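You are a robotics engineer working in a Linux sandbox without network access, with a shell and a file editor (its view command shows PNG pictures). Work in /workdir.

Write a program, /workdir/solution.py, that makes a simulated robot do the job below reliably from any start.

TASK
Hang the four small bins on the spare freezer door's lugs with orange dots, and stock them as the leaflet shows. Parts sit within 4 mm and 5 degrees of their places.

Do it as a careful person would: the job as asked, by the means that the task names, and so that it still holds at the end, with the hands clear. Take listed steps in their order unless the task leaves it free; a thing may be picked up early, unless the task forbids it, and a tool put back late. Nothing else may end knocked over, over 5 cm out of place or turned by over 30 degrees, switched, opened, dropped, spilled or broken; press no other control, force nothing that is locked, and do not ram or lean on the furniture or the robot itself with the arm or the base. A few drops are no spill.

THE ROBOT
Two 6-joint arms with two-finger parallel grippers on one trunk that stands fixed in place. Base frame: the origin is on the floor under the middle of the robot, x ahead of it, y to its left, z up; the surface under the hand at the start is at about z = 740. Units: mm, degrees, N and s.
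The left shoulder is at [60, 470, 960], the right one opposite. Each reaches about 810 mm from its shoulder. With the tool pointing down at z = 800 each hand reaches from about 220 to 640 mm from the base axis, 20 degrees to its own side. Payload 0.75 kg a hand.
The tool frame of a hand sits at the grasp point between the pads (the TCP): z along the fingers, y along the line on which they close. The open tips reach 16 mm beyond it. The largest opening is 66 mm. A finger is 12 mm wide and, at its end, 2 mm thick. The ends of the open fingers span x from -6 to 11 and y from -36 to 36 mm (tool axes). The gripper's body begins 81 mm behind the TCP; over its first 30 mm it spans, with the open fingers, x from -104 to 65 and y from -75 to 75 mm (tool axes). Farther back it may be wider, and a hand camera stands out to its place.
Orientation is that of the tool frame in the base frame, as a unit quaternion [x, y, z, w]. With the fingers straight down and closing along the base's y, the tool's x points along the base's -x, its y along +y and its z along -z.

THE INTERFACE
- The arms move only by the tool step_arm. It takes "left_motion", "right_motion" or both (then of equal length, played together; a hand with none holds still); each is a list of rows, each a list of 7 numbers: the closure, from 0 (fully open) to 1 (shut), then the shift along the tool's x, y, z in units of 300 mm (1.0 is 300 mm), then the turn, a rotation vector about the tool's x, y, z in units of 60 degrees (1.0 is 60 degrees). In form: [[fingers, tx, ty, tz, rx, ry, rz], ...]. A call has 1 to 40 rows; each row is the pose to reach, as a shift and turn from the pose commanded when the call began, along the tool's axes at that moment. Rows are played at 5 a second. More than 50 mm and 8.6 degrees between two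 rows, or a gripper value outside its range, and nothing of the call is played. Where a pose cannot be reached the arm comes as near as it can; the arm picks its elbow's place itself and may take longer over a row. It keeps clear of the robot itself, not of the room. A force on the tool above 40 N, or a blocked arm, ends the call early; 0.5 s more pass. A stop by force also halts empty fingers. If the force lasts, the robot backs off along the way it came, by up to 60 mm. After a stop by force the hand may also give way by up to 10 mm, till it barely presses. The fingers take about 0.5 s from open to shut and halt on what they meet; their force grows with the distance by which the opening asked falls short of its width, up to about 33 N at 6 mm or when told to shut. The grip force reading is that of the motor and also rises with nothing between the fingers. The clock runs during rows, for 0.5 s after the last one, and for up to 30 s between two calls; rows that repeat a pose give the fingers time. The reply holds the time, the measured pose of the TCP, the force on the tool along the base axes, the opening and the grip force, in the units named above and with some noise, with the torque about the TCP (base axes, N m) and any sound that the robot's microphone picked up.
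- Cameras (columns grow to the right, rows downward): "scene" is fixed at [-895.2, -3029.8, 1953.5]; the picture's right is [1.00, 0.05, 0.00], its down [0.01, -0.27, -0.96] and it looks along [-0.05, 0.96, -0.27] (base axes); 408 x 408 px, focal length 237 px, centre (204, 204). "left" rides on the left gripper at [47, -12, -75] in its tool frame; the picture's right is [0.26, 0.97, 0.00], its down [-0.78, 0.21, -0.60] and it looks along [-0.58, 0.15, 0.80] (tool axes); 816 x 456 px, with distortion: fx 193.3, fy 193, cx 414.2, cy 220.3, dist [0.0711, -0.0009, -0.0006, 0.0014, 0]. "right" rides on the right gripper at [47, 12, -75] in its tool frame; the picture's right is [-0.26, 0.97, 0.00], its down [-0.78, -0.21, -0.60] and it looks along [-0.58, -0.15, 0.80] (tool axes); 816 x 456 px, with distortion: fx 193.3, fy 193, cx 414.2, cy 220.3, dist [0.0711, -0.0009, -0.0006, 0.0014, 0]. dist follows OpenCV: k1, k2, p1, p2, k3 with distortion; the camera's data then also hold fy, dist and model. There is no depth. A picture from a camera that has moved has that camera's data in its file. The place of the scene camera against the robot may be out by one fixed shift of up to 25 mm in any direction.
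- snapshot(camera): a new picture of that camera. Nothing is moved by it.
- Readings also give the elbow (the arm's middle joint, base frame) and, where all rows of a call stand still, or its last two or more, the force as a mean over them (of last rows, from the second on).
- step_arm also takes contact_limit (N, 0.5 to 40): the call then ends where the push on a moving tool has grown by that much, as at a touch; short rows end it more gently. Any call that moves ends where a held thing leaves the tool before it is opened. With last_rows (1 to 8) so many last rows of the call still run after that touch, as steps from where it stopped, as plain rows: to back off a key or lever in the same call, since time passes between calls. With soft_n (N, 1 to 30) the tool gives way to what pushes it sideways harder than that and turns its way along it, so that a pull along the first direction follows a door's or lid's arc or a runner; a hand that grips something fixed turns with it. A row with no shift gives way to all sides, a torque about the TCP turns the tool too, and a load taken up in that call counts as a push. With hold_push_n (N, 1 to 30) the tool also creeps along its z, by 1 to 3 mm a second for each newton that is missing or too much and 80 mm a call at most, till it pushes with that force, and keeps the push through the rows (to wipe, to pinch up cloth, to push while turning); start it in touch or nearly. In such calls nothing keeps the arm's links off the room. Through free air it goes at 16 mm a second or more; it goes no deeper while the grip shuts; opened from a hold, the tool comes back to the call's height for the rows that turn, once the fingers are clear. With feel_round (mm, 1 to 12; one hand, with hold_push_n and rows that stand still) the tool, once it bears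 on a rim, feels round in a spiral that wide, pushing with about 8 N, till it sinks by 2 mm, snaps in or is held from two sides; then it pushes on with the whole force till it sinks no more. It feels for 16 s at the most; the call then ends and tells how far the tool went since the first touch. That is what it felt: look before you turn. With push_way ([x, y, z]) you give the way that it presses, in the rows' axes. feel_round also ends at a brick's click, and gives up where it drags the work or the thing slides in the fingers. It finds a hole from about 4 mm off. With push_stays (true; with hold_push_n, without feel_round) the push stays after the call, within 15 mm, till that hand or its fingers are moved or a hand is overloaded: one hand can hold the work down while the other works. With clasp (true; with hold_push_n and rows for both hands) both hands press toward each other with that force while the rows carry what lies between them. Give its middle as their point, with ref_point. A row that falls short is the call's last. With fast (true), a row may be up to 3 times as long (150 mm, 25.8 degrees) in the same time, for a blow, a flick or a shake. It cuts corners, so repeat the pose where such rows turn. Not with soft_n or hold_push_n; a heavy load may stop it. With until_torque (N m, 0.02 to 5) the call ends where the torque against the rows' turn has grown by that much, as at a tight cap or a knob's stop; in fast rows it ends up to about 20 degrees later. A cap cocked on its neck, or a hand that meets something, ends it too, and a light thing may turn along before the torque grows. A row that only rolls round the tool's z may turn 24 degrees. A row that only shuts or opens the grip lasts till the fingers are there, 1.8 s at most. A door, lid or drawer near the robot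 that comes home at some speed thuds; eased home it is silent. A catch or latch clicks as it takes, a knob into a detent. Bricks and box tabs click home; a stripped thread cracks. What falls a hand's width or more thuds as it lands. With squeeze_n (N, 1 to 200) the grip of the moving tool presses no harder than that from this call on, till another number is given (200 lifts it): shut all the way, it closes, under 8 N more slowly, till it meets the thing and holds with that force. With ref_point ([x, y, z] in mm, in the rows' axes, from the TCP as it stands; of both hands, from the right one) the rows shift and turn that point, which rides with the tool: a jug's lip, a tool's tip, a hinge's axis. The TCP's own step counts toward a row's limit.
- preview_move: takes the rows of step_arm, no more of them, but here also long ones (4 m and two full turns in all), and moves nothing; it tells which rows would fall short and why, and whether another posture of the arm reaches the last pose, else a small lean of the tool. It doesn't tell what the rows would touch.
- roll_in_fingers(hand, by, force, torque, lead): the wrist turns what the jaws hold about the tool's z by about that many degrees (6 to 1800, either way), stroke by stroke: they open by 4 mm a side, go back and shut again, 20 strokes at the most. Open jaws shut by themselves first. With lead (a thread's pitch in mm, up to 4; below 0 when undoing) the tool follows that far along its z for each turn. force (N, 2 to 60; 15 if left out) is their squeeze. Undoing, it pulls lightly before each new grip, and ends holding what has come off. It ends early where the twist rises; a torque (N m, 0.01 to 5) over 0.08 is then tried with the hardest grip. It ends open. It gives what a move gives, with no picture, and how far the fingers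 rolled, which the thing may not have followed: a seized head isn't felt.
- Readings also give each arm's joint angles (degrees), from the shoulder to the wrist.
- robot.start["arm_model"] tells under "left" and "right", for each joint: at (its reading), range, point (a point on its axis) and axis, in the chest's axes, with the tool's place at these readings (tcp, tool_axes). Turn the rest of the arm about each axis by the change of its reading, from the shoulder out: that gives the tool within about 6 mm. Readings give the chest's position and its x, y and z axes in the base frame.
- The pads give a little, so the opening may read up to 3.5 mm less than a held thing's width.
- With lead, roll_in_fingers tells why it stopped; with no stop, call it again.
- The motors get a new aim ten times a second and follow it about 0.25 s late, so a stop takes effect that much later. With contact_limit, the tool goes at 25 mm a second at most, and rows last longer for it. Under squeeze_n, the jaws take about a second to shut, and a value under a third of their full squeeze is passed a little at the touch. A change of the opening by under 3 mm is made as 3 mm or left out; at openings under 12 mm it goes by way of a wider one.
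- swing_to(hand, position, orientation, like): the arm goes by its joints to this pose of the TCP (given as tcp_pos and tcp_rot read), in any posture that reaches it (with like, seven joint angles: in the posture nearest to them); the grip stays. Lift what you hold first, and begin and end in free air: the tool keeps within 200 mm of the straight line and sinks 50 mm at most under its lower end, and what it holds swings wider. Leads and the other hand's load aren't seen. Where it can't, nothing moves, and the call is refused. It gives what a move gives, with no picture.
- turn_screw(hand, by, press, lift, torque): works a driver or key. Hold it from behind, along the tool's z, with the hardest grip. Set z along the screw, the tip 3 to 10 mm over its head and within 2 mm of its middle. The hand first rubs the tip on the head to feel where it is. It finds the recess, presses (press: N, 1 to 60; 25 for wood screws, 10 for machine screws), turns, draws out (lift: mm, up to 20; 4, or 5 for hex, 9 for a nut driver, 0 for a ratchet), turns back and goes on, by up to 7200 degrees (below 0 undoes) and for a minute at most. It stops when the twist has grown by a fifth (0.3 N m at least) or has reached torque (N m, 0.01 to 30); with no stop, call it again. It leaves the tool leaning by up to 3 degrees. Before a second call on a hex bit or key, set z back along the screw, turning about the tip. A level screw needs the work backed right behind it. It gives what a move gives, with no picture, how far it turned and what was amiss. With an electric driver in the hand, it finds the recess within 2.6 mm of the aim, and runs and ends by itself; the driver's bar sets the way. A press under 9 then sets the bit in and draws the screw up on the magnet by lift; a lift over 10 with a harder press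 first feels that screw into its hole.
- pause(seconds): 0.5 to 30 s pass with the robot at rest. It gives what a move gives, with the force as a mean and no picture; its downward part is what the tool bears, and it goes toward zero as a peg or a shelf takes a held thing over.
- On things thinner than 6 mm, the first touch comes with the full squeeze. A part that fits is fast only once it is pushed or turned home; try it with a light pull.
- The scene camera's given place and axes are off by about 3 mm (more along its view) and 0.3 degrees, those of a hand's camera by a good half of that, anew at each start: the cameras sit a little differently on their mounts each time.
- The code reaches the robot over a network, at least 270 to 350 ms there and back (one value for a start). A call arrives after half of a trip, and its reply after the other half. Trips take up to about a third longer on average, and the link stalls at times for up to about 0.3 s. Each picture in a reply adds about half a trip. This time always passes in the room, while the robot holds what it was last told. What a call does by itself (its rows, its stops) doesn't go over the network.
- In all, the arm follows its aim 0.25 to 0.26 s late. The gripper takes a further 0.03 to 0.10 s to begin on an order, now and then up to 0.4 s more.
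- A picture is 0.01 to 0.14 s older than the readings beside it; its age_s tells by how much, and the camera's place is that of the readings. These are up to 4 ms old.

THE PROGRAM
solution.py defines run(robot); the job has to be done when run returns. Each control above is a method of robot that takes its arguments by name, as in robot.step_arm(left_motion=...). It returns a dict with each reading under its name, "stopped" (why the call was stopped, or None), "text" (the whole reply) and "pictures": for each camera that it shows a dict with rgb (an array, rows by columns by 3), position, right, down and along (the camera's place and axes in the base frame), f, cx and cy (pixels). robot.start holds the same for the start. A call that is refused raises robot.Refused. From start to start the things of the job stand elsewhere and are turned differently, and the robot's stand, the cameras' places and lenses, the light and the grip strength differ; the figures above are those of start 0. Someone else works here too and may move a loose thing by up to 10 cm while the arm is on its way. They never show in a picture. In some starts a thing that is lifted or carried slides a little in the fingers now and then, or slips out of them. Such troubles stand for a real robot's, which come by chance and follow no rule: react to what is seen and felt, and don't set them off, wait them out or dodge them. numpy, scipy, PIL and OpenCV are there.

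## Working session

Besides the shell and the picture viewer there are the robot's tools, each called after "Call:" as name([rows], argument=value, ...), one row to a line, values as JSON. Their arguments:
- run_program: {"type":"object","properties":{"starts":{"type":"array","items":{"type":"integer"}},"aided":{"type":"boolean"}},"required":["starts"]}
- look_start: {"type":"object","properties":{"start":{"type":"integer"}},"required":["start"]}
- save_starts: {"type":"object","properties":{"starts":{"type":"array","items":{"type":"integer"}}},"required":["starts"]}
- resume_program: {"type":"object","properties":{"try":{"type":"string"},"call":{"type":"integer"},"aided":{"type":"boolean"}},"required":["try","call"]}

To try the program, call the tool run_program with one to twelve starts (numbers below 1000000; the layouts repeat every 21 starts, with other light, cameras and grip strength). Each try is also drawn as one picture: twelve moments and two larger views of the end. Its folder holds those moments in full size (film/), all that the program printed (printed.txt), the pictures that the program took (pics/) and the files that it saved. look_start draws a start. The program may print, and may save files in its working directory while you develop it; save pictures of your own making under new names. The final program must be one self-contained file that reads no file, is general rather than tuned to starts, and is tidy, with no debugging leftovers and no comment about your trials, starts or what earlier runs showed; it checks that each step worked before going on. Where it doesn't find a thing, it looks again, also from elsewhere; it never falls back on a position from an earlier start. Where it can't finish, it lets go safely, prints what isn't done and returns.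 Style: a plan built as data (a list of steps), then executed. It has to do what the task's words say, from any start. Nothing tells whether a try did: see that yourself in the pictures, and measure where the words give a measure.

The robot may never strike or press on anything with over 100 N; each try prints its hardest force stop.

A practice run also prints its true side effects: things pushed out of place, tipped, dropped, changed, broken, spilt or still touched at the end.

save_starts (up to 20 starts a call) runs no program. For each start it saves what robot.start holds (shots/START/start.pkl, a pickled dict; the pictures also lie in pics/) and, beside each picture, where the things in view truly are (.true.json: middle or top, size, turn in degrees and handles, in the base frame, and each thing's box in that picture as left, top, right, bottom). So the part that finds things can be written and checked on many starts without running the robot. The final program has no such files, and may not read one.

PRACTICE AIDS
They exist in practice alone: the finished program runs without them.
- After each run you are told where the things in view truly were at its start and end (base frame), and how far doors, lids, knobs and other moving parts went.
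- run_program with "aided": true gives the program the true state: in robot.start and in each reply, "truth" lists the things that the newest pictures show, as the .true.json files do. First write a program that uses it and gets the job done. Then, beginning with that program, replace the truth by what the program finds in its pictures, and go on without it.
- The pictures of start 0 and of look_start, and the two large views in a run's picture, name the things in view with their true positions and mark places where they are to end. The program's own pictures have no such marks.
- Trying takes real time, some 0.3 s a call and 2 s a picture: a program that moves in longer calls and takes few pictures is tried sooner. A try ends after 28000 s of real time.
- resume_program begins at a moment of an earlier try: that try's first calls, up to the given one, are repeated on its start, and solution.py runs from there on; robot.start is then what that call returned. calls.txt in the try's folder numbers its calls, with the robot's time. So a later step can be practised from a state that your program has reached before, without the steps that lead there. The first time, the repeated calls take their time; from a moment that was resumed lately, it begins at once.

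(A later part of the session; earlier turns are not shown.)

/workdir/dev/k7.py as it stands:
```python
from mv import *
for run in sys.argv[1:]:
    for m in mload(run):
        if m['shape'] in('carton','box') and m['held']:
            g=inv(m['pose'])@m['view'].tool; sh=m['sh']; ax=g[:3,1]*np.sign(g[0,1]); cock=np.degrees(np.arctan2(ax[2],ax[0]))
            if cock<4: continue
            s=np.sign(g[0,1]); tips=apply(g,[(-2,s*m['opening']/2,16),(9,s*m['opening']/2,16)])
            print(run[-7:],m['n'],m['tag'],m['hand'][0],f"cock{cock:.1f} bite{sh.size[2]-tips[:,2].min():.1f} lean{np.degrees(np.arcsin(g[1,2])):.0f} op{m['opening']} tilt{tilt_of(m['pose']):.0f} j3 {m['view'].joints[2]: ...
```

Call:
run_program(starts=[0,2,5,6,7,10,16,17], aided=true)

```text
start 0: the program ran to its end; ended at 1141 s after 466 calls; force stops 0; side effects: none; picture: runs/030_start0/film.png
truly, at the start (base frame, mm): small door bin middle [397.0, 451.0, 774.0], turned -90.0 degrees; small door bin middle [397.0, 239.0, 774.0], turned -90.0 degrees; small door bin middle [503.0, 451.0, 774.0], turned -90.0 degrees; small door bin middle [503.0, 239.0, 774.0], turned -90.0 degrees; peach nectar can middle [399.0, 35.0, 793.0], turned -110.0 degrees; peach nectar can middle [399.0, -49.0, 793.0], turned -85.0 degrees; peach nectar can middle [410.0, -142.0, 793.0], turned 116.0 degrees; lemon ice carton middle [399.0, -233.0, 790.0], turned -87.0 degrees; lemon ice carton middle [475.0, -233.0, 790.0], turned 76.0 degrees; freeze pop box middle [499.0, -35.0, 793.0], turned -88.0 degrees; blue t-shirt middle [490.0, -495.0, 779.0], its own corners (two of the hem, then the upper outer ends) [[409.0, -490.0, 746.0], [485.0, -472.0, 745.0], [506.0, -593.0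, 745.0], [429.0, -422.0, 747.0]], the middle of its top edge [582.0, -548.0, 746.0], 17% lying open; white tub middle [481.0, -505.0, 777.0], turned -90.0 degrees
truly, at the end (base frame, mm): small door bin middle [628.0, 9.0, 1047.0], turned -90.0 degrees; small door bin middle [627.0, 7.0, 867.0], turned -90.0 degrees; small door bin middle [627.0, 221.0, 1002.0], turned -90.0 degrees; small door bin middle [627.0, 222.0, 822.0], turned -90.0 degrees; peach nectar can middle [625.0, 279.0, 845.0], turned -60.0 degrees; peach nectar can middle [627.0, 223.0, 845.0], turned -35.0 degrees; peach nectar can middle [627.0, 166.0, 845.0], turned 130.0 degrees; lemon ice carton middle [626.0, 52.0, 887.0], turned -90.0 degrees; lemon ice carton middle [629.0, -34.0, 887.0], turned 90.0 degrees; freeze pop box middle [622.0, 221.0, 1024.0], turned -91.0 degrees; blue t-shirt middle [490.0, -495.0, 779.0], its own corners (two of the hem, then the upper outer ends) [[409.0, -490.0, 746.0], [485.0, -472.0, 745.0], [506.0, -593.0, 745.0], [429.0, -422.0, 747.0]], the middle of its top edge [582.0, -548.0, 746.0], 17% lying open; white tub middle [481.0, -505.0, 777.0], turned -90.0 degrees; bin tray middle [451.0, 345.0, 747.0], turned -90.0 degrees

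start 2: the program ran to its end; ended at 1189 s after 469 calls; force stops 0; side effects: none; picture: runs/030_start2/film.png
truly, at the start (base frame, mm): small door bin middle [397.0, 451.0, 774.0], turned -90.0 degrees; small door bin middle [397.0, 239.0, 774.0], turned -90.0 degrees; small door bin middle [503.0, 451.0, 774.0], turned -90.0 degrees; small door bin middle [503.0, 239.0, 774.0], turned -90.0 degrees; peach nectar can middle [399.0, 35.0, 793.0], turned -110.0 degrees; peach nectar can middle [399.0, -49.0, 793.0], turned -85.0 degrees; peach nectar can middle [624.0, -194.0, 789.0], turned -89.0 degrees; lemon ice carton middle [399.0, -233.0, 790.0], turned -87.0 degrees; lemon ice carton middle [488.0, -234.0, 790.0], turned 29.0 degrees; freeze pop box middle [499.0, -35.0, 793.0], turned -88.0 degrees; blue t-shirt middle [490.0, -495.0, 779.0], its own corners (two of the hem, then the upper outer ends) [[409.0, -490.0, 746.0], [485.0, -472.0, 745.0], [506.0, -593.0, 745.0], [429.0, -422.0, 747.0]], the middle of its top edge [582.0, -548.0, 746.0], 17% lying open; white tub middle [481.0, -505.0, 777.0], turned -90.0 degrees
truly, at the end (base frame, mm): small door bin middle [627.0, 222.0, 1002.0], turned -90.0 degrees; small door bin middle [627.0, 7.0, 867.0], turned -90.0 degrees; small door bin middle [627.0, 8.0, 1047.0], turned -90.0 degrees; small door bin middle [627.0, 223.0, 822.0], turned -90.0 degrees; peach nectar can middle [628.0, 279.0, 845.0], turned -61.0 degrees; peach nectar can middle [627.0, 223.0, 845.0], turned -37.0 degrees; peach nectar can middle [626.0, 165.0, 845.0], turned -107.0 degrees; lemon ice carton middle [630.0, 50.0, 887.0], turned -90.0 degrees; lemon ice carton middle [630.0, -34.0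, 887.0], turned 91.0 degrees; freeze pop box middle [620.0, 221.0, 1024.0], turned -89.0 degrees; blue t-shirt middle [490.0, -495.0, 779.0], its own corners (two of the hem, then the upper outer ends) [[409.0, -490.0, 746.0], [485.0, -472.0, 745.0], [506.0, -593.0, 745.0], [429.0, -422.0, 747.0]], the middle of its top edge [582.0, -548.0, 746.0], 17% lying open; white tub middle [481.0, -505.0, 777.0], turned -90.0 degrees; bin tray middle [451.0, 345.0, 747.0], turned -90.0 degrees
truly, parts that move: white pizza box back wall turns from 90 (shut) to 0 (open) degrees: -0 at the start, -0 to -0 on the way, -0 at the end; white pizza box lid turns from 90 (shut) to 0 (open) degrees: 0 at the start, 0 to 0 on the way, 0 at the end

start 5: the program ran to its end; ended at 1786 s after 669 calls; force stops 0; side effects: none; picture: runs/030_start5/film.png
truly, at the start (base frame, mm): small door bin middle [397.0, 451.0, 774.0], turned -90.0 degrees; small door bin middle [397.0, 239.0, 774.0], turned -90.0 degrees; small door bin middle [503.0, 451.0, 774.0], turned -90.0 degrees; small door bin middle [503.0, 239.0, 774.0], turned -90.0 degrees; peach nectar can middle [399.0, 35.0, 793.0], turned -110.0 degrees; peach nectar can middle [399.0, -49.0, 793.0], turned -85.0 degrees; peach nectar can middle [380.0, -145.0, 793.0], turned 156.0 degrees; lemon ice carton middle [399.0, -233.0, 790.0], turned -87.0 degrees; lemon ice carton middle [508.0, -202.0, 790.0], turned -98.0 degrees; freeze pop box middle [499.0, -35.0, 793.0], turned -88.0 degrees; blue t-shirt middle [490.0, -495.0, 779.0], its own corners (two of the hem, then the upper outer ends) [[409.0, -490.0, 746.0], [485.0, -472.0, 745.0], [506.0, -593.0, 745.0], [429.0, -422.0, 747.0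]], the middle of its top edge [582.0, -548.0, 746.0], 17% lying open; white tub middle [481.0, -505.0, 777.0], turned -90.0 degrees; spare freezer door middle [685.0, 116.0, 981.0], turned -90.0 degrees
truly, at the end (base frame, mm): small door bin middle [628.0, 222.0, 1002.0], turned -90.0 degrees; small door bin middle [627.0, 7.0, 867.0], turned -90.0 degrees; small door bin middle [470.0, 300.0, 774.0], turned 107.0 degrees; lemon ice carton middle [624.0, -36.0, 887.0], turned -89.0 degrees; freeze pop box middle [499.0, -35.0, 793.0], turned -88.0 degrees; blue t-shirt middle [490.0, -495.0, 779.0], its own corners (two of the hem, then the upper outer ends) [[409.0, -490.0, 746.0], [485.0, -472.0, 745.0], [506.0, -593.0, 745.0], [429.0, -422.0, 747.0]], the middle of its top edge [582.0, -548.0, 746.0], 17% lying open; white tub middle [481.0, -505.0, 777.0], turned -90.0 degrees; bin tray middle [451.0, 345.0, 747.0], turned -90.0 degrees

start 6: the program ran to its end; ended at 2015 s after 728 calls; force stops 0; side effects: none; picture: runs/030_start6/film.png
truly, at the start (base frame, mm): small door bin middle [397.0, 451.0, 774.0], turned -90.0 degrees; small door bin middle [397.0, 239.0, 774.0], turned -90.0 degrees; small door bin middle [503.0, 451.0, 774.0], turned -90.0 degrees; small door bin middle [503.0, 239.0, 774.0], turned -90.0 degrees; peach nectar can middle [395.0, 23.0, 793.0], turned -109.0 degrees; peach nectar can middle [396.0, -61.0, 793.0], turned -84.0 degrees; lemon ice carton middle [398.0, -245.0, 790.0], turned -86.0 degrees; lemon ice carton middle [501.0, -229.0, 790.0], turned -177.0 degrees; freeze pop box middle [496.0, -45.0, 793.0], turned -87.0 degrees; blue t-shirt middle [490.0, -495.0, 779.0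], its own corners (two of the hem, then the upper outer ends) [[409.0, -490.0, 746.0], [485.0, -472.0, 745.0], [506.0, -593.0, 745.0], [429.0, -422.0, 747.0]], the middle of its top edge [582.0, -548.0, 746.0], 17% lying open; white tub middle [481.0, -505.0, 777.0], turned -90.0 degrees
truly, at the end (base frame, mm): small door bin middle [397.0, 451.0, 774.0], turned -90.0 degrees; small door bin middle [627.0, 8.0, 867.0], turned -90.0 degrees; small door bin middle [503.0, 451.0, 774.0], turned -90.0 degrees; small door bin middle [627.0, 222.0, 822.0], turned -90.0 degrees; peach nectar can middle [626.0, 279.0, 845.0], turned -82.0 degrees; peach nectar can middle [626.0, 222.0, 845.0], turned -36.0 degrees; peach nectar can middle [627.0, 165.0, 845.0], turned 165.0 degrees; lemon ice carton middle [624.0, 51.0, 887.0], turned -89.0 degrees; lemon ice carton middle [523.0, -259.0, 796.0], turned 172.0 degrees; freeze pop box middle [496.0, -44.0, 793.0], turned -87.0 degrees; blue t-shirt middle [490.0, -495.0, 779.0], its own corners (two of the hem, then the upper outer ends) [[409.0, -490.0, 746.0], [485.0, -472.0, 745.0], [506.0, -593.0, 745.0], [429.0, -422.0, 747.0]], the middle of its top edge [582.0, -548.0, 746.0], 17% lying open; white tub middle [481.0, -505.0, 777.0], turned -90.0 degrees; bin tray middle [451.0, 345.0, 747.0], turned -90.0 degrees
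truly, parts that move: white pizza box left side turns from 90 (shut) to 0 (open) degrees: 0 at the start, 0 to 0 on the way, 0 at the end
)
    ~~~~~~~~~^^^^^^^^^^^^^^^^^^^^^^^^^^^^^^^^^^^^^^^^^^
  File "solution.py", line 841, in send
    reply = self.robot.step_arm(**{f"{self.hand}_motion": rows}, **options)
  File "solution.py", line 1667, in call
    if s.t>2000: raise TimeoutError
                 ^^^^^^^^^^^^^^^^^^
TimeoutError

start 7: the program ran to its end; ended at 1346 s after 523 calls; force stops 0; side effects: none; picture: runs/030_start7/film.png
truly, at the start (base frame, mm): small door bin middle [390.0, 439.0, 774.0], turned -89.0 degrees; small door bin middle [393.0, 227.0, 774.0], turned -89.0 degrees; small door bin middle [496.0, 441.0, 774.0], turned -89.0 degrees; small door bin middle [499.0, 229.0, 774.0], turned -89.0 degrees; peach nectar can middle [399.0, 35.0, 793.0], turned -110.0 degrees; peach nectar can middle [399.0, -49.0, 793.0], turned -85.0 degrees; peach nectar can middle [601.0, -211.0, 789.0], turned -89.0 degrees; lemon ice carton middle [398.0, -218.0, 790.0], turned 160.0 degrees; lemon ice carton middle [488.0, -199.0, 790.0], turned 98.0 degrees; freeze pop box middle [499.0, -35.0, 793.0], turned -88.0 degrees; blue t-shirt middle [490.0, -495.0, 779.0], its own corners (two of the hem, then the upper outer ends) [[409.0, -490.0, 746.0], [485.0, -472.0, 745.0], [506.0, -593.0, 745.0], [429.0, -422.0, 747.0]], the middle of its top edge [582.0, -548.0, 746.0], 17% lying open; white tub middle [481.0, -505.0, 777.0], turned -90.0 degrees
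truly, at the end (base frame, mm): small door bin middle [627.0, 8.0, 1047.0], turned -90.0 degrees; small door bin middle [627.0, 7.0, 867.0], turned -90.0 degrees; small door bin middle [627.0, 221.0, 1002.0], turned -90.0 degrees; small door bin middle [627.0, 222.0, 822.0], turned -90.0 degrees; peach nectar can middle [627.0, 280.0, 845.0], turned -67.0 degrees; peach nectar can middle [628.0, 222.0, 845.0], turned -42.0 degrees; peach nectar can middle [626.0, 165.0, 845.0], turned -74.0 degrees; lemon ice carton middle [629.0, 50.0, 887.0], turned 90.0 degrees; lemon ice carton middle [627.0, -33.0, 887.0], turned 90.0 degrees; freeze pop box middle [621.0, 221.0, 1024.0], turned -90.0 degrees; blue t-shirt middle [490.0, -495.0, 779.0], its own corners (two of the hem, then the upper outer ends) [[409.0, -490.0, 746.0], [485.0, -472.0, 745.0], [506.0, -593.0, 745.0], [429.0, -422.0, 747.0]], the middle of its top edge [582.0, -548.0, 746.0], 17% lying open; white tub middle [481.0, -505.0, 777.0], turned -90.0 degrees; bin tray middle [446.0, 334.0, 747.0], turned -89.0 degrees

start 10: the program ran to its end; ended at 1020 s after 390 calls; force stops 0; side effects: none; picture: runs/030_start10/film.png
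truly, at the start (base frame, mm): small door bin middle [397.0, 501.0, 774.0], turned -90.0 degrees; small door bin middle [397.0, 289.0, 774.0], turned -90.0 degrees; small door bin middle [503.0, 501.0, 774.0], turned -90.0 degrees; small door bin middle [503.0, 289.0, 774.0], turned -90.0 degrees; peach nectar can middle [399.0, 85.0, 793.0], turned -110.0 degrees; peach nectar can middle [399.0, 1.0, 793.0], turned -85.0 degrees; peach nectar can middle [522.0, -121.0, 793.0], turned 84.0 degrees; lemon ice carton middle [399.0, -183.0, 790.0], turned -87.0 degrees; lemon ice carton middle [393.0, -264.0, 786.0], turned -4.0 degrees; freeze pop box middle [499.0, 15.0, 793.0], turned -88.0 degrees; blue t-shirt middle [490.0, -445.0, 779.0], its own corners (two of the hem, then the upper outer ends) [[409.0, -440.0, 746.0], [485.0, -422.0, 745.0], [506.0, -543.0, 745.0], [429.0, -372.0, 747.0]], the middle of its top edge [582.0, -498.0, 746.0], 17% lying open; white tub middle [481.0, -455.0, 777.0], turned -90.0 degrees
truly, at the end (base frame, mm): small door bin middle [627.0, 58.0, 867.0], turned -90.0 degrees; lemon ice carton middle [643.0, 99.0, 887.0], turned -92.0 degrees; lemon ice carton middle [393.0, -264.0, 786.0], turned -4.0 degrees; freeze pop box middle [499.0, 15.0, 793.0], turned -88.0 degrees; blue t-shirt middle [490.0, -445.0, 779.0], its own corners (two of the hem, then the upper outer ends) [[409.0, -440.0, 746.0], [485.0, -422.0, 745.0], [506.0, -543.0, 745.0], [429.0, -372.0, 747.0]], the middle of its top edge [582.0, -498.0, 746.0], 17% lying open; white tub middle [481.0, -455.0, 777.0], turned -90.0 degrees; bin tray middle [451.0, 395.0, 747.0], turned -90.0 degrees

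start 16: the program ran to its end; ended at 967 s after 392 calls; force stops 0; side effects: none; picture: runs/030_start16/film.png
truly, at the start (base frame, mm): small door bin middle [391.0, 443.0, 774.0], turned -89.0 degrees; small door bin middle [394.0, 231.0, 774.0], turned -89.0 degrees; small door bin middle [497.0, 445.0, 774.0], turned -89.0 degrees; small door bin middle [500.0, 233.0, 774.0], turned -89.0 degrees; peach nectar can middle [429.0, 34.0, 793.0], turned -173.0 degrees; peach nectar can middle [399.0, -49.0, 793.0], turned -85.0 degrees; peach nectar can middle [499.0, -242.0, 793.0], turned 113.0 degrees; lemon ice carton middle [389.0, -233.0, 790.0], turned 84.0 degrees; lemon ice carton middle [616.0, -211.0, 786.0], turned -44.0 degrees; freeze pop box middle [499.0, -35.0, 793.0], turned -88.0 degrees; blue t-shirt middle [490.0, -495.0, 779.0], its own corners (two of the hem, then the upper outer ends) [[409.0, -490.0, 746.0], [485.0, -472.0, 745.0], [506.0, -593.0, 745.0], [429.0, -422.0, 747.0]], the middle of its top edge [582.0, -548.0, 746.0], 17% lying open; white tub middle [481.0, -505.0, 777.0], turned -90.0 degrees; spare freezer door middle [685.0, 116.0, 981.0], turned -90.0 degrees
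truly, at the end (base frame, mm): small door bin middle [627.0, 8.0, 867.0], turned -90.0 degrees; small door bin middle [627.0, 221.0, 822.0], turned -90.0 degrees; peach nectar can middle [625.0, 277.0, 845.0], turned -141.0 degrees; peach nectar can middle [628.0, 222.0, 845.0], turned -46.0 degrees; lemon ice carton middle [643.0, 52.0, 887.0], turned 90.0 degrees; lemon ice carton middle [616.0, -211.0, 786.0], turned -44.0 degrees; freeze pop box middle [499.0, -35.0, 793.0], turned -88.0 degrees; blue t-shirt middle [490.0, -495.0, 779.0], its own corners (two of the hem, then the upper outer ends) [[409.0, -490.0, 746.0], [485.0, -472.0, 745.0], [506.0, -593.0, 745.0], [429.0, -422.0, 747.0]], the middle of its top edge [582.0, -548.0, 746.0], 17% lying open; white tub middle [481.0, -505.0, 777.0], turned -90.0 degrees; bin tray middle [446.0, 338.0, 747.0], turned -89.0 degrees
truly, parts that move: white pizza box left side turns from 90 (shut) to 0 (open) degrees: 0 at the start, 0 to 0 on the way, 0 at the end

start 17: the program ran to its end; ended at 636 s after 224 calls; force stops 0; side effects: none; picture: runs/030_start17/film.png
truly, at the start (base frame, mm): small door bin middle [397.0, 451.0, 774.0], turned -90.0 degrees; small door bin middle [397.0, 239.0, 774.0], turned -90.0 degrees; small door bin middle [503.0, 451.0, 774.0], turned -90.0 degrees; small door bin middle [503.0, 239.0, 774.0], turned -90.0 degrees; peach nectar can middle [399.0, 35.0, 793.0], turned -110.0 degrees; peach nectar can middle [399.0, -49.0, 793.0], turned -85.0 degrees; peach nectar can middle [399.0, -133.0, 793.0], turned -60.0 degrees; lemon ice carton middle [427.0, -227.0, 790.0], turned -60.0 degrees; lemon ice carton middle [462.0, -307.0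, 786.0], turned 180.0 degrees; freeze pop box middle [499.0, -35.0, 793.0], turned -88.0 degrees; blue t-shirt middle [490.0, -495.0, 779.0], its own corners (two of the hem, then the upper outer ends) [[409.0, -490.0, 746.0], [485.0, -472.0, 745.0], [506.0, -593.0, 745.0], [429.0, -422.0, 747.0]], the middle of its top edge [582.0, -548.0, 746.0], 17% lying open; white tub middle [481.0, -505.0, 777.0], turned -90.0 degrees
truly, at the end (base frame, mm): small door bin middle [397.0, 451.0, 774.0], turned -90.0 degrees; small door bin middle [461.0, 254.0, 774.0], turned -89.0 degrees; small door bin middle [503.0, 451.0, 774.0], turned -90.0 degrees; peach nectar can middle [399.0, 35.0, 793.0], turned -110.0 degrees; peach nectar can middle [399.0, -49.0, 793.0], turned -85.0 degrees; peach nectar can middle [399.0, -133.0, 793.0], turned -60.0 degrees; lemon ice carton middle [427.0, -227.0, 790.0], turned -60.0 degrees; lemon ice carton middle [462.0, -307.0, 786.0], turned 180.0 degrees; freeze pop box middle [499.0, -35.0, 793.0], turned -88.0 degrees; blue t-shirt middle [490.0, -495.0, 779.0], its own corners (two of the hem, then the upper outer ends) [[409.0, -490.0, 746.0], [485.0, -472.0, 745.0], [506.0, -593.0, 745.0], [429.0, -422.0, 747.0]], the middle of its top edge [582.0, -548.0, 746.0], 17% lying open; white tub middle [481.0, -505.0, 777.0], turned -90.0 degrees; bin tray middle [451.0, 345.0, 747.0], turned -90.0 degrees
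```

```bash
cd /workdir; cat > dev/lg.sh <<'E'
#!/bin/bash
# brief log: lg.sh run [from-pattern]
for d in /workdir/runs/$1*; do echo "== $(basename $d)"; awk -v p="${2:-.}" '$0~p{f=1} f' $d/log.txt | grep -v -E '^ [0-9]+ (pick|carry|hang|set_down) .* d[0-2]\.[0-9]$|settle|route|TEXT|-nb|^# hang the lower|open true' | sed 's/ c0\.[0-9]*//; s/ dyaw/ dy/; s/  */ /g' | cut -c1-${W:-150} | awk '!(s[$0]++)' | head -${N:-45}; done
E
for s in 0 2 7; do N=60 dev/lg.sh 030_start$s 'left carton' | grep -v -E 'move right|^ move left .*tcp\[-1[0-9]'; done
```

```text
== 030_start0
# stand the left carton in the lower right bin t559 call238
 259 let_go true[399. -7. 790.] yaw0 tilt0/0 err[0.2 0.5 0.5] dy0.2 tilt0.0 e0.91 n58 op57.7 d0.8
 move left v-5.0 from[399. -7.] hd0 tcp[ -4. -12. 97.] z[ 0.2 -0.4 -0.9] x[ 0.1 0.9 -0.4]
 down true[614. 52. 890.] yaw-1 tilt14/8 err[ 0.5 -0.3 0.1] dy1.0 tilt14.3 j3 30
 WATCH 287 carton [626. 52. 887.] -90.0 2 12
 289 let_go true[626. 52. 887.] yaw0 tilt2/1 err[-0.3 0.2 0.1] dy0.0 tilt2.4 e0.68 n131 op58.5 d3.4
# stand the right carton in the lower right bin t692 call289
 down true[614. -34. 891.] yaw0 tilt16/8 err[0.4 0.8 0.6] dy-0.8 tilt15.5 j3 27
 WATCH 321 carton [629. -34. 887.] 90.0 2 16
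 323 let_go true[629. -34. 887.] yaw0 tilt2/1 err[ 0.7 -0.3 0.8] dy-0.2 tilt1.9 e0.78 n132 op58.1 d1.9
# hang the upper left bin t776 call323
 346 let_go true[449. 242. 774.] yaw21 tilt0/0 err[ 0.1 -0.2 -0.6] dy0.2 tilt0.0 e0.79 n161 op12.2 d1.2
 360 pick true[449. 243. 795.] yaw21 tilt2/8 err[-0.9 1.2 -2.3] dy-0.4 tilt1.4 e0.65 n90 op2.2 d3.1
 379 let_go true[ 628. 221. 1002.] yaw0 tilt0/0 err[-0.1 1.2 -2.3] dy0.3 tilt1.0 e0.73 n125 op12.2 d1.6
# hang the upper right bin t920 call379
 402 let_go true[476. 241. 774.] yaw20 tilt0/0 err[-0.6 1.6 -1.7] dy-0.5 tilt0.0 e0.77 n133 op12.2 d1.3
 WATCH 414 bin [485. 245. 774.] -72.0 0 10
 414 pick true[485. 245. 774.] yaw18 tilt0/0 err[ 0.5 2.3 -0.8] dy0.5 tilt0.6 e0.80 n96 op2.2 d10.6
 416 pick true[481. 251. 786.] yaw19 tilt3/11 err[ 0.7 1.3 -3. ] dy-0.2 tilt1.9 e0.71 n93 op2.2 d4.1
 434 let_go true[ 628. 9. 1047.] yaw0 tilt1/2 err[ 0.8 1.3 -0.9] dy-0.2 tilt1.7 e0.78 n111 op12.2 d1.9
# stand the box in the upper left bin t1057 call434
 move left v2.1 from[499. -35.] hd2 tcp[ -3. 4. 100.] z[ 0.2 -0.4 -0.9] x[-0.1 -0.9 0.4]
 down true[ 614. 221. 1028.] yaw0 tilt13/9 err[0.9 1.8 0.2] dy-0.5 tilt12.4 j3 46
 WATCH 460 box [ 622. 221. 1024.] -91.0 2 9
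 462 let_go true[ 622. 221. 1024.] yaw-1 tilt2/1 err[0.6 1.1 1.3] dy0.2 tilt1.9 e0.90 n90 op62.2 d6.3
Not done: stand the box in the upper left bin.
end t 1141.3 door [626. 132. 740.] [[0, 4], [1, 5]] [np.float64(1.2), np.float64(1.1), np.float64(1.4), np.float64(1.5), np.float64(1.6), np.float64(2
== 030_start2
# stand the left carton in the lower right bin t544 call218
 STOP step_arm stopped in row 6 (right hand): the held thing left the tool; the commanded pose is now the measured one
To stand the left carton in the lower right bin: the right arm was stopped: stopped in row 6 (right hand): the held thing left the tool; the commanded
 WATCH 238 carton [ 392. -234. 790.] -87.0 0 22
 find 7 views 10 things 15s
 274 let_go true[397. -50. 790.] yaw0 tilt0/0 err[ 0.8 -0.5 0.7] dy0.4 tilt0.0 e0.91 n58 op57.9 d1.0
 move left v-2.5 from[398. -51.] hd0 tcp[-4. -9. 97.] z[ 0.3 -0.3 -0.9] x[ 0.1 1. -0.3]
 down true[615. 50. 894.] yaw0 tilt15/8 err[-0.7 0. -1.4] dy-0.0 tilt14.5 j3 26
 WATCH 303 carton [630. 50. 887.] -90.0 2 17
 305 let_go true[630. 50. 887.] yaw0 tilt2/1 err[1. 0.2 0.2] dy0.1 tilt2.2 e0.75 n146 op58.4 d2.2
# stand the right carton in the lower right bin t777 call305
 down true[616. -34. 889.] yaw1 tilt15/8 err[-1.9 -0.1 1.1] dy0.1 tilt14.3 j3 30
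 WATCH 333 carton [631. -34. 887.] 91.0 2 19
 335 let_go true[631. -34. 887.] yaw1 tilt2/1 err[-1.1 0.4 0.5] dy0.6 tilt2.4 e0.76 n136 op58.4 d2.4
# hang the upper left bin t852 call335
 357 let_go true[450. 239. 774.] yaw19 tilt0/0 err[ 0.4 -0.6 -0. ] dy0.4 tilt0.0 e0.77 n142 op12.3 d0.8
 386 let_go true[ 628. 222. 1002.] yaw0 tilt0/0 err[ 0.8 -0.9 -2.3] dy0.4 tilt0.6 e0.84 n126 op12.3 d2.7
# hang the upper right bin t985 call386
 404 let_go true[477. 239. 774.] yaw20 tilt0/0 err[ 0.1 -1. 0.2] dy0.3 tilt0.0 e0.79 n148 op12.3 d0.3
 413 pick true[474. 241. 793.] yaw20 tilt3/11 err[ 1.5 -1.3 -3.8] dy0.6 tilt1.2 e0.71 n85 op2.3 d6.9
 431 let_go true[ 627. 8. 1047.] yaw0 tilt2/3 err[ 2.7 -0. -2. ] dy-0.5 tilt1.8 e0.63 n123 op12.5 d2.6
# stand the box in the upper left bin t1095 call431
 move left v2.2 from[499. -35.] hd2 tcp[ -3. 4. 100.] z[ 0.2 -0.4 -0.9] x[-0.1 -0.9 0.4]
 down true[ 616. 221. 1028.] yaw0 tilt11/9 err[ 0.4 -0. -1.7] dy-0.1 tilt10.9 j3 49
 465 let_go true[ 620. 221. 1024.] yaw1 tilt2/1 err[0.3 0.5 1.1] dy-0.3 tilt2.0 e0.87 n90 op61.9 d8.5
Giving up: could not stand the box in the upper left bin.
Not done: stand the box in the upper left bin.
end t 1188.9 door [626. 114. 740.] [[0, 4], [1, 5]] [np.float64(1.9), np.float64(1.4), np.float64(1.3), np.float64(1.8), np.float64(2.2), np.float64(2
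== 030_start7
# stand the left carton in the lower right bin t539 call211
 235 let_go true[400. -49. 790.] yaw0 tilt0/0 err[-0.7 0.4 0.5] dy0.0 tilt0.0 e0.95 n58 op57.8 d1.4
 move left v1.3 from[399. -49.] hd0 tcp[ -4. -10. 97.] z[ 0.3 -0.3 -0.9] x[ 0.1 1. -0.2]
 down true[614. 50. 889.] yaw0 tilt15/7 err[0.4 0.2 0.7] dy0.1 tilt14.3 j3 24
 WATCH 258 carton [629. 50. 887.] 90.0 2 16
 260 let_go true[629. 50. 887.] yaw0 tilt2/1 err[ 0.6 0.3 -0.2] dy-0.1 tilt2.7 e0.74 n152 op58.1 d2.7
# stand the right can in the lower left bin t673 call260
# stand the right carton in the lower right bin t673 call260
 284 let_go true[398. -51. 790.] yaw-20 tilt0/0 err[0.2 0.8 0.2] dy-0.1 tilt0.0 e0.92 n58 op57.8 d0.9
 move left v0.9 from[398. -50.] hd-20 tcp[-4. 13. 97.] z[ 0.2 -0.6 -0.7] x[ 0.2 0.8 -0.6]
 302 carry true[564. -33. 962.] yaw-1 tilt23/9 err[-0.1 -0.5 -0.2] dy0.7 tilt23.6 e0.93 n59 op41.0 d4.1
 down true[614. -33. 890.] yaw0 tilt17/8 err[-0.1 -1.4 0.5] dy-0.2 tilt17.1 j3 23
 WATCH 313 carton [628. -33. 887.] 90.0 2 13
 315 let_go true[628. -33. 887.] yaw0 tilt2/1 err[-1.6 0.4 0.2] dy-0.2 tilt1.5 e0.83 n90 op58.1 d6.0
# stand the right can in the lower left bin t817 call315
# hang the upper left bin t817 call315
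 341 let_go true[447. 228. 774.] yaw20 tilt0/0 err[-0.3 -0.2 -0.2] dy0.4 tilt0.0 e0.79 n150 op12.3 d1.3
 372 let_go true[ 628. 221. 1002.] yaw0 tilt0/0 err[ 0.2 0.7 -1.2] dy0.4 tilt0.3 e0.80 n126 op12.3 d1.5
# stand the right can in the lower left bin t964 call372
# hang the upper right bin t964 call372
 382 pick true[390. 437. 781.] yaw1 tilt3/9 err[ 5.6 1.4 17.6] dy1.8 tilt22.3 e0.56 n118 op2.3 d22.3
 WATCH 385 bin [464. 223. 791.] -71.0 22 18
 402 let_go true[474. 231. 774.] yaw17 tilt0/0 err[-0.1 0.2 -0.5] dy0.0 tilt0.0 e0.70 n139 op12.3 d3.0
 WATCH 416 bin [488. 233. 774.] -76.0 0 13
 416 pick true[488. 233. 774.] yaw14 tilt0/0 err[-0.3 1. -0.7] dy0.8 tilt0.2 e0.75 n100 op2.5 d13.2
 418 pick true[486. 243. 781.] yaw17 tilt5/16 err[-3.9 -2.8 3.5] dy-1.8 tilt2.5 FAILED op2.3 
To hang the upper right bin: the bin is not where it should be.
 421 clear_hands true[482. 247. 800.] yaw17 tilt8/29 err[-2.6 -4.1 7.6] dy-1.7 tilt3.4 FAILED op2.3 
 433 let_go true[490. 234. 774.] yaw16 tilt0/0 err[ 1.3 1.5 -0.4] dy0.3 tilt0.2 e0.90 n150 op12.2 d3.9
 find 7 views 10 things 6s
 464 carry true[ 573. 10. 1063.] yaw0 tilt4/12 err[-0.1 -0.9 -3.6] dy0.4 tilt3.9 e0.77 n76 op2.5 d8.8
 482 let_go true[ 627. 8. 1047.] yaw0 tilt2/3 err[ 1.9 0.1 -1. ] dy-0.0 tilt1.8 e0.70 n119 op12.3 d1.8
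# stand the right can in the lower left bin t1242 call482
# stand the box in the upper left bin t1242 call482
 move left v2.6 from[499. -35.] hd2 tcp[ -3. 4. 100.] z[ 0.2 -0.4 -0.9] x[-0.1 -0.9 0.4]
 down true[ 615. 221. 1029.] yaw0 tilt12/9 err[ 0. 1.3 -0.5] dy-0.1 tilt11.8 j3 51
 519 let_go true[ 621. 221. 1024.] yaw0 tilt2/1 err[ 0.4 -0.2 1.2] dy0.1 tilt1.7 e0.95 n95 op62.3 d7.6
Giving up: could not stand the box in the upper left bin.
Not done: stand the box in the upper left bin.
end t 1346.0 door [626. 114. 740.] [[0, 4], [1, 5]] [np.float64(1.4), np.float64(1.4), np.float64(1.3), np.float64(2.0), np.float64(3.3), np.float64(2
```

```bash
cd /workdir; for s in 0 2 7; do awk '/the box/{f=1} f' runs/030_start$s/log.txt | grep -v -E 'TEXT|route|WATCH|Not done|end t|Giving' | cut -c1-140; done; cd dev; python3 k7.py 030_start0 030_start2 030_start7 | tail -30
```

```text
# stand the box in the upper left bin t1057 call434
  move left v2.1 from[499. -35.] hd2 tcp[ -3.   4. 100.] z[ 0.2 -0.4 -0.9] x[-0.1 -0.9  0.4]
 438 pick true[499. -35. 793.] yaw2 tilt0/0 err[ 1.3  0.7 -0.4] dyaw0.1 tilt0.0 e0.87 c0.89 n93 op65.9 d1.4
 440 pick true[499. -35. 793.] yaw2 tilt0/0 err[ 1.4  0.9 -0.3] dyaw0.1 tilt0.1 e0.97 c0.84 n86 op65.9 d0.2
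   settle 5 tries miss 0.5 [-0.3  0.   0.2] bias [ 0.2  0.1  0.6 -0.1 -0.3 -0. ]
 448 pick true[498. -33. 807.] yaw2 tilt2/2 err[ 1.2  1.8 -1.4] dyaw-0.0 tilt1.5 e0.86 c0.84 n77 op45.9 d1.8
 451 carry true[ 564.  222. 1096.] yaw0 tilt18/11 err[ 0.   1.7 -0.5] dyaw-0.4 tilt17.9 e0.89 c0.77 n76 op45.9 d0.5
 455 set_down true[ 615.  221. 1039.] yaw0 tilt13/8 err[ 1.1  1.2 -0.8] dyaw-0.0 tilt13.0 e0.85 c0.78 n77 op45.9 d0.5
    down true[ 614.  221. 1028.] yaw0 tilt13/9 err[0.9 1.8 0.2] dyaw-0.5 tilt12.4 j3 46
    open true[ 622.  221. 1024.] yaw-1 tilt2/1 err[-6.5  0.7  6.3] dyaw0.6 tilt12.7 j3 46
 462 let_go true[ 622.  221. 1024.] yaw-1 tilt2/1 err[0.6 1.1 1.3] dyaw0.2 tilt1.9 e0.90 c0.87 n90 op62.2 d6.3
# stand the box in the upper left bin t1095 call431
  move left v2.2 from[499. -35.] hd2 tcp[ -3.   4. 100.] z[ 0.2 -0.4 -0.9] x[-0.1 -0.9  0.4]
 435 pick true[499. -35. 793.] yaw2 tilt0/0 err[ 0.5 -0.2  0.5] dyaw0.1 tilt0.0 e0.95 c0.90 n100 op66.0 d0.9
 438 pick true[499. -35. 793.] yaw2 tilt0/0 err[ 0.2 -0.5  0.4] dyaw0.1 tilt0.1 e0.92 c0.87 n87 op66.0 d0.4
 441 pick true[495. -31. 803.] yaw2 tilt0/2 err[ 0.3  0.9 -0.9] dyaw-0.2 tilt0.7 e0.93 c0.87 n79 op46.0 d1.1
 444 carry true[ 565.  219. 1100.] yaw0 tilt18/10 err[ 0.4  1.3 -1.2] dyaw0.3 tilt17.5 e0.90 c0.84 n81 op46.0 d0.7
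   settle 4 tries miss 0.5 [-0.3  0.3  1.2] bias [ 0.  -0.5 -0.3 -0.  -0.2  0.1]
 453 set_down true[ 615.  221. 1035.] yaw-1 tilt12/10 err[-0.   1.1 -1.3] dyaw1.0 tilt11.8 e0.87 c0.82 n81 op45.9 d0.2
   settle 6 tries miss 1.1 [ 2.2 -1.2 -2.1] bias [ 0.1 -0.5 -0.2 -0.1 -0.5  0.2]
    down true[ 616.  221. 1028.] yaw0 tilt11/9 err[ 0.4 -0.  -1.7] dyaw-0.1 tilt10.9 j3 49
    open true[ 620.  221. 1024.] yaw1 tilt2/1 err[-2.5 -0.5  4. ] dyaw-1.0 tilt11.1 j3 49
 465 let_go true[ 620.  221. 1024.] yaw1 tilt2/1 err[0.3 0.5 1.1] dyaw-0.3 tilt2.0 e0.87 c0.88 n90 op61.9 d8.5
# stand the box in the upper left bin t1242 call482
  move left v2.6 from[499. -35.] hd2 tcp[ -3.   4. 100.] z[ 0.2 -0.4 -0.9] x[-0.1 -0.9  0.4]
 486 pick true[499. -35. 793.] yaw2 tilt0/0 err[0.3 0.4 0. ] dyaw0.1 tilt0.0 e0.94 c0.88 n96 op65.9 d0.7
   settle 0 tries miss 1.7 [-1.3  1.   0.6] bias [ 0.1 -0.3  0.3 -0.  -0.2  0. ]
 488 pick true[499. -35. 793.] yaw2 tilt0/0 err[0.3 0.1 0.2] dyaw0.2 tilt0.1 e0.95 c0.84 n84 op65.9 d0.4
   settle 6 tries miss 0.9 [-0.5  0.4  0.9] bias [ 0.1 -0.3  0.6  0.2 -0.1 -0.1]
 497 pick true[497. -32. 804.] yaw1 tilt3/3 err[-0.4  1.9 -1.3] dyaw0.6 tilt1.9 e0.94 c0.82 n75 op45.2 d2.6
 500 carry true[ 565.  220. 1101.] yaw0 tilt19/11 err[ 0.4  1.9 -1.9] dyaw0.1 tilt18.0 e0.94 c0.78 n78 op45.2 d1.2
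   settle 4 tries miss 0.5 [-1.4  0.  -1.3] bias [-0.1 -0.8 -0.1  0.2 -0.2 -0.1]
 507 set_down true[ 614.  221. 1035.] yaw0 tilt14/12 err[ 0.6  0.3 -0. ] dyaw-0.1 tilt13.2 e0.92 c0.74 n76 op45.2 d1.3
   settle 6 tries miss 0.5 [-0.1 -0.  -0.2] bias [-0.1 -0.8 -0.   0.2 -0.3 -0.1]
    down true[ 615.  221. 1029.] yaw0 tilt12/9 err[ 0.   1.3 -0.5] dyaw-0.1 tilt11.8 j3 51
    open true[ 621.  221. 1024.] yaw0 tilt2/1 err[-5.8  0.1  5.5] dyaw-0.1 tilt12.0 j3 51
 519 let_go true[ 621.  221. 1024.] yaw0 tilt2/1 err[ 0.4 -0.2  1.2] dyaw0.1 tilt1.7 e0.95 c0.88 n95 op62.3 d7.6
_start0 275 pick l cock15.4 bite5.6 lean-22 op42.5 tilt1 j3 78
_start0 278 carry l cock14.8 bite5.6 lean-22 op42.5 tilt20 j3 56
_start0 283 set_down l cock15.0 bite5.1 lean-22 op42.5 tilt14 j3 27
_start0 299 pick r cock13.0 bite7.1 lean19 op42.2 tilt2 j3 109
_start0 302 carry r cock12.7 bite7.3 lean19 op42.2 tilt21 j3 52
_start0 314 set_down r cock12.6 bite7.1 lean19 op42.2 tilt16 j3 21
_start0 448 pick l cock13.7 bite4.9 lean-22 op45.9 tilt2 j3 43
_start0 451 carry l cock13.2 bite4.9 lean-22 op45.9 tilt18 j3 60
_start0 455 set_down l cock12.7 bite5.0 lean-22 op45.9 tilt13 j3 44
_start2 286 pick l cock15.1 bite6.3 lean-17 op42.5 tilt0 j3 57
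_start2 289 carry l cock15.6 bite5.7 lean-17 op42.5 tilt19 j3 53
_start2 296 set_down l cock15.1 bite6.0 lean-17 op42.4 tilt15 j3 22
_start2 315 pick r cock16.1 bite6.5 lean19 op42.5 tilt0 j3 97
_start2 318 carry r cock15.8 bite7.0 lean19 op42.5 tilt20 j3 53
_start2 324 set_down r cock17.0 bite6.3 lean19 op42.4 tilt13 j3 26
_start2 441 pick l cock15.0 bite4.7 lean-22 op46.0 tilt1 j3 44
_start2 444 carry l cock15.1 bite4.1 lean-22 op46.0 tilt18 j3 61
_start2 453 set_down l cock15.0 bite4.0 lean-22 op45.9 tilt12 j3 50
_start7 246 pick l cock14.2 bite5.3 lean-14 op42.2 tilt1 j3 57
_start7 249 carry l cock14.2 bite4.9 lean-14 op42.2 tilt20 j3 51
_start7 252 set_down l cock14.0 bite5.0 lean-14 op42.2 tilt14 j3 17
_start7 299 pick l cock13.3 bite6.2 lean-40 op42.2 tilt3 j3 79
_start7 302 carry l cock9.3 bite6.5 lean-40 op41.0 tilt24 j3 54
_start7 304 carry l cock9.3 bite6.5 lean-40 op41.0 tilt23 j3 55
_start7 309 set_down l cock8.9 bite6.6 lean-39 op41.0 tilt17 j3 20
_start7 497 pick l cock13.0 bite4.0 lean-22 op45.2 tilt2 j3 49
_start7 500 carry l cock12.8 bite3.0 lean-23 op45.2 tilt18 j3 62
_start7 507 set_down l cock12.3 bite4.3 lean-22 op45.2 tilt13 j3 53
```

```bash
cd /workdir; for s in 10 16; do N=22 dev/lg.sh 030_start$s 'left carton' ; done
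```

```text
== 030_start10
# stand the left carton in the lower right bin t692 call263
 move right v10.5 from[ 399. -182.] hd3 tcp[-0. -1. 80.] z[ 0. 0.2 -1. ] x[-0. 1. 0.2]
 278 carry true[400. 1. 815.] yaw0 tilt2/4 err[-0.4 0.1 -0. ] dy-0.0 tilt2.0 e0.88 n46 op39.6 d5.6
 292 let_go true[400. 2. 790.] yaw0 tilt0/0 err[-0.6 0.3 0.3] dy0.2 tilt0.0 e0.95 n58 op57.6 d0.9
 move left v5.8 from[399. 2.] hd0 tcp[-4. -7. 96.] z[ 0.3 -0.1 -0.9] x[ 0. 1. -0.1]
 down true[619. 99. 896.] yaw0 tilt13/7 err[-2. -0.3 0.5] dy0.4 tilt12.0 j3 36
 WATCH 324 carton [632. 99. 887.] -89.0 2 17
 326 let_go true[632. 99. 887.] yaw1 tilt2/2 err[-0.3 0.1 0.3] dy-0.1 tilt2.1 e0.81 n151 op58.2 d3.7
 329 rock true[632. 99. 887.] yaw1 tilt2/2 err[0.3 0.1 0.2] dy-0.3 tilt2.6 e0.60 n136 op0.0 d0.6
 338 rock true[641. 100. 887.] yaw-2 tilt0/0 err[ 0.6 -0.4 0.2] dy0.3 tilt1.0 e0.61 n138 op0.0 d9.3
 341 rock true[641. 100. 887.] yaw-2 tilt0/0 err[ 1.4 -0.8 -0.1] dy0.1 tilt1.3 e0.77 n130 op0.0 d1.0
 348 rock true[642. 100. 887.] yaw-2 tilt0/0 err[ 1.2 -1.4 -0.4] dy-0.6 tilt1.7 e0.67 n132 op0.0 d1.0
 352 rock true[642. 100. 887.] yaw-2 tilt0/0 err[ 0.2 -1. 0.7] dy-0.7 tilt1.6 e0.60 n94 op0.0 d1.6
 357 rock true[642. 100. 887.] yaw-2 tilt0/0 err[ 0.3 -0.5 0.4] dy-0.6 tilt1.2 e0.58 n99 op0.0 d0.6
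 360 rock true[642. 100. 887.] yaw-2 tilt0/0 err[ 0.2 -0.5 0.7] dy-0.6 tilt1.4 e0.60 n94 op0.0 d0.3
 366 rock true[642. 99. 887.] yaw-1 tilt0/0 err[0.8 0.6 0.6] dy-0.9 tilt1.3 e0.56 n94 op0.0 d0.6
 369 rock true[642. 99. 887.] yaw-1 tilt0/0 err[0.7 0.1 0.7] dy-1.0 tilt1.2 e0.59 n96 op0.0 d0.5
 375 rock true[643. 99. 887.] yaw-1 tilt0/0 err[0. 0.3 0.4] dy-0.9 tilt1.0 e0.60 n96 op0.0 d0.5
 379 rock true[643. 99. 887.] yaw-1 tilt0/0 err[ 1.5 -0.9 -0.4] dy-0.9 tilt1.8 e0.69 n128 op0.0 d2.1
 386 rock true[643. 99. 887.] yaw-2 tilt0/0 err[ 1.1 -0.2 -0.3] dy-0.0 tilt1.5 e0.75 n132 op0.0 d0.8
Giving up: could not stand the left carton in the lower right bin.
Not done: stand the left carton in the lower right bin; stand the right carton in the lower right bin; hang the upper left bin; hang the upper right b
== 030_start16
# stand the left carton in the lower right bin t667 call270
 move right v10.9 from[ 389. -233.] hd-6 tcp[-0. -2. 80.] z[ 0. 0. -1.] x[-0. -1. -0.]
 293 let_go true[401. -53. 790.] yaw0 tilt0/0 err[-0.1 -0.3 0.5] dy-0.1 tilt0.0 e0.91 n58 op57.9 d0.7
 move left v1.0 from[401. -53.] hd-0 tcp[ -4. -10. 97.] z[ 0.3 -0.3 -0.9] x[ 0.1 1. -0.2]
 down true[614. 52. 889.] yaw0 tilt16/8 err[-0.8 0. 0.5] dy-0.4 tilt14.8 j3 34
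 WATCH 320 carton [631. 52. 887.] 90.0 2 18
 322 let_go true[631. 52. 887.] yaw0 tilt2/1 err[ 1.1 -1.1 -0.3] dy-0.6 tilt3.3 e0.64 n152 op58.3 d3.4
 325 rock true[631. 52. 887.] yaw0 tilt2/1 err[ 0.2 -0.1 0.3] dy-0.9 tilt2.8 e0.61 n142 op0.0 d1.5
 336 rock true[639. 52. 887.] yaw0 tilt2/2 err[0.8 0.2 0.7] dy-0.4 tilt2.5 e0.62 n142 op0.0 d8.6
 339 rock true[639. 52. 887.] yaw0 tilt2/2 err[ 0.9 -0.1 0.5] dy0.2 tilt2.2 e0.48 n130 op0.0 d0.7
 344 rock true[641. 52. 887.] yaw0 tilt0/0 err[-0.1 -0.2 0.4] dy-0.1 tilt0.7 e0.63 n134 op0.0 d1.5
 347 rock true[641. 52. 887.] yaw0 tilt0/0 err[ 1.2 -0.9 -0.1] dy-1.1 tilt1.6 e0.53 n132 op0.0 d1.6
 355 rock true[641. 52. 887.] yaw-1 tilt0/0 err[ 2.8 -1.7 -0.5] dy-1.0 tilt2.2 e0.60 n134 op0.0 d1.9
 358 rock true[641. 52. 887.] yaw-1 tilt0/0 err[ 6.6 -0.9 -2.6] dy-0.1 tilt2.4 e0.73 n96 op0.0 d4.4
 363 rock true[642. 52. 887.] yaw0 tilt0/0 err[ 6.1 -1.4 -2.6] dy-1.2 tilt2.1 e0.67 n92 op0.0 d0.7
 366 rock true[642. 52. 887.] yaw0 tilt0/0 err[ 4.9 -0.9 -2. ] dy-0.6 tilt2.0 e0.81 n96 op0.0 d1.4
 375 rock true[643. 52. 887.] yaw0 tilt0/0 err[ 3.7 -0.9 -1.9] dy-0.5 tilt1.9 e0.81 n99 op0.0 d0.3
 378 rock true[643. 52. 887.] yaw0 tilt0/0 err[ 1.3 -1.1 -0.3] dy-0.3 tilt1.4 e0.78 n132 op0.0 d2.9
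 388 rock true[643. 52. 887.] yaw0 tilt0/0 err[ 1.3 -1.2 -0.1] dy-0.2 tilt1.5 e0.70 n132 op0.0 d0.3
Giving up: could not stand the left carton in the lower right bin.
Not done: stand the left carton in the lower right bin; stand the right carton in the lower right bin; hang the upper left bin; hang the upper right b
end t 966.9 door [626. 108. 740.] [[0, 4], [1, 5]] [np.float64(0.6), np.float64(1.5), np.float64(1.0), np.float64(1.1), np.float64(1.7), np.float64(16
```

```bash
cd /workdir; N=26 dev/lg.sh 030_start17 | cut -c1-135; N=26 dev/lg.sh 030_start6 'right carton'| cut -c1-135
```

```text
== 030_start17
gauge [ 0. -14. 0.] door [685.0, 116.0, 981.0] levels [[0, 4], [1, 5]]
 find 25 views 10 things 28s
 move left v-5.6 from[503. 239.] hd0 tcp[-17. -87. 59.] z[ 0.6 0. -0.8] x[0.8 0. 0.6]
 91 let_go true[627. 221. 822.] yaw0 tilt2/3 err[-0.4 1.6 -1.4] dy-0.3 tilt1.4 e0.71 n124 op12.3 d1.4
 move left v-13.0 from[397. 239.] hd0 tcp[-17. 87. 59.] z[ 0.6 0. -0.8] x[0.8 0. 0.6]
 WATCH 94 bin [461. 254. 774.] -89.0 0 65
 94 pick true[461. 254. 774.] yaw1 tilt0/0 err[-63.8 -14.9 0.4] dy-0.9 tilt0.0 FAILED op24.3 
To hang the lower right bin: the bin is not where it should be.
 find 7 views 10 things 12s
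To hang the lower right bin: no arm can bring a bin to its place.
 find 7 views 10 things 11s
 find 7 views 10 things 10s
Giving up: could not hang the lower right bin.
Not done: hang the lower right bin; stand the left can in the lower left bin; stand the middle can in the lower left bin; stand the rig
end t 635.4 door [626. 102. 740.] [[0, 4], [1, 5]] [np.float64(1.4), inf, inf, inf, inf, inf, inf, inf, inf, inf]
== 030_start6
# stand the right carton in the lower right bin t695 call271
 move right v-6.8 from[ 501. -229.] hd-87 tcp[-4. 12. 97.] z[ 0.2 0.4 -0.9] x[ 0.1 -0.9 -0.4]
 285 carry true[567. -31. 959.] yaw6 tilt23/16 err[-1.9 -0.7 0.6] dy-4.1 tilt22.5 e0.69 n52 op41.9 d6.6
To stand the right carton in the lower right bin: the right arm cannot go straight to its goal.
 298 clear_hands true[559. -33. 993.] yaw3 tilt25/11 err[-1.9 -0.3 0.1] dy-1.8 tilt24.6 e0.80 n52 op41.9 d0.7
 WATCH 313 carton [ 509. -238. 795.] -176.0 8 13
 313 let_go true[ 509. -238. 795.] yaw-86 tilt8/10 err[-0.1 -0.8 -1.9] dy-3.7 tilt0.1 e0.59 n67 op57.8 d13.3
 find 7 views 9 things 9s
 find 14 views 9 things 10s
 find 21 views 10 things 11s
 carton true[ 509. -238. 795.] yaw-86 tilt8/10 err[ 4.7 -0.5 -1.6] dy-2.9 tilt0.0
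 move right v-6.8 from[ 514. -239.] hd-89 tcp[-4. 12. 97.] z[ 0.2 0.4 -0.9] x[ 0.1 -0.9 -0.4]
 371 pick true[ 509. -238. 795.] yaw-86 tilt8/10 err[-0.5 -0.5 -1.1] dy-3.2 tilt0.0 e0.53 n73 op65.7 d5.2
 374 pick true[ 509. -238. 795.] yaw-86 tilt8/10 err[-1.8 1.6 1.9] dy-6.9 tilt1.1 e0.59 n68 op65.7 d3.9
 380 pick true[ 513. -238. 813.] yaw-86 tilt14/18 err[-2.6 -0.1 1.2] dy-3.7 tilt12.1 e0.62 n53 op41.9 d11.1
To stand the right carton in the lower right bin: the carton sits badly in the fingers.
 383 clear_hands true[ 512. -239. 842.] yaw-86 tilt14/19 err[-1.2 0.1 0.6] dy-1.4 tilt13.9 e0.86 n53 op41.9 d3.0
 WATCH 392 carton [ 514. -246. 795.] 178.0 9 12
 392 let_go true[ 514. -246. 795.] yaw88 tilt9/11 err[-5.8 0.8 2. ] dy-4.8 tilt1.1 e0.67 n58 op58.1 d8.8
 find 21 views 9 things 11s
To stand the right carton in the lower right bin: no loose carton is in sight.
 find 7 views 9 things 8s
 carton true[ 514. -246. 795.] yaw88 tilt9/11 err[ 4.3 -1.1 -0.9] dy-2.1 tilt0.0
 move right v-6.8 from[ 518. -247.] hd-94 tcp[-4. 12. 97.] z[ 0.2 0.4 -0.9] x[ 0.1 -0.9 -0.4]
 504 pick true[ 514. -246. 795.] yaw88 tilt9/11 err[-1.2 -0.8 -0.7] dy-2.8 tilt0.0 e0.54 n73 op65.0 d5.4
 507 pick true[ 514. -246. 795.] yaw88 tilt9/11 err[-0.3 0.2 1.6] dy-7.2 tilt0.8 e0.52 n72 op65.0 d4.4
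```

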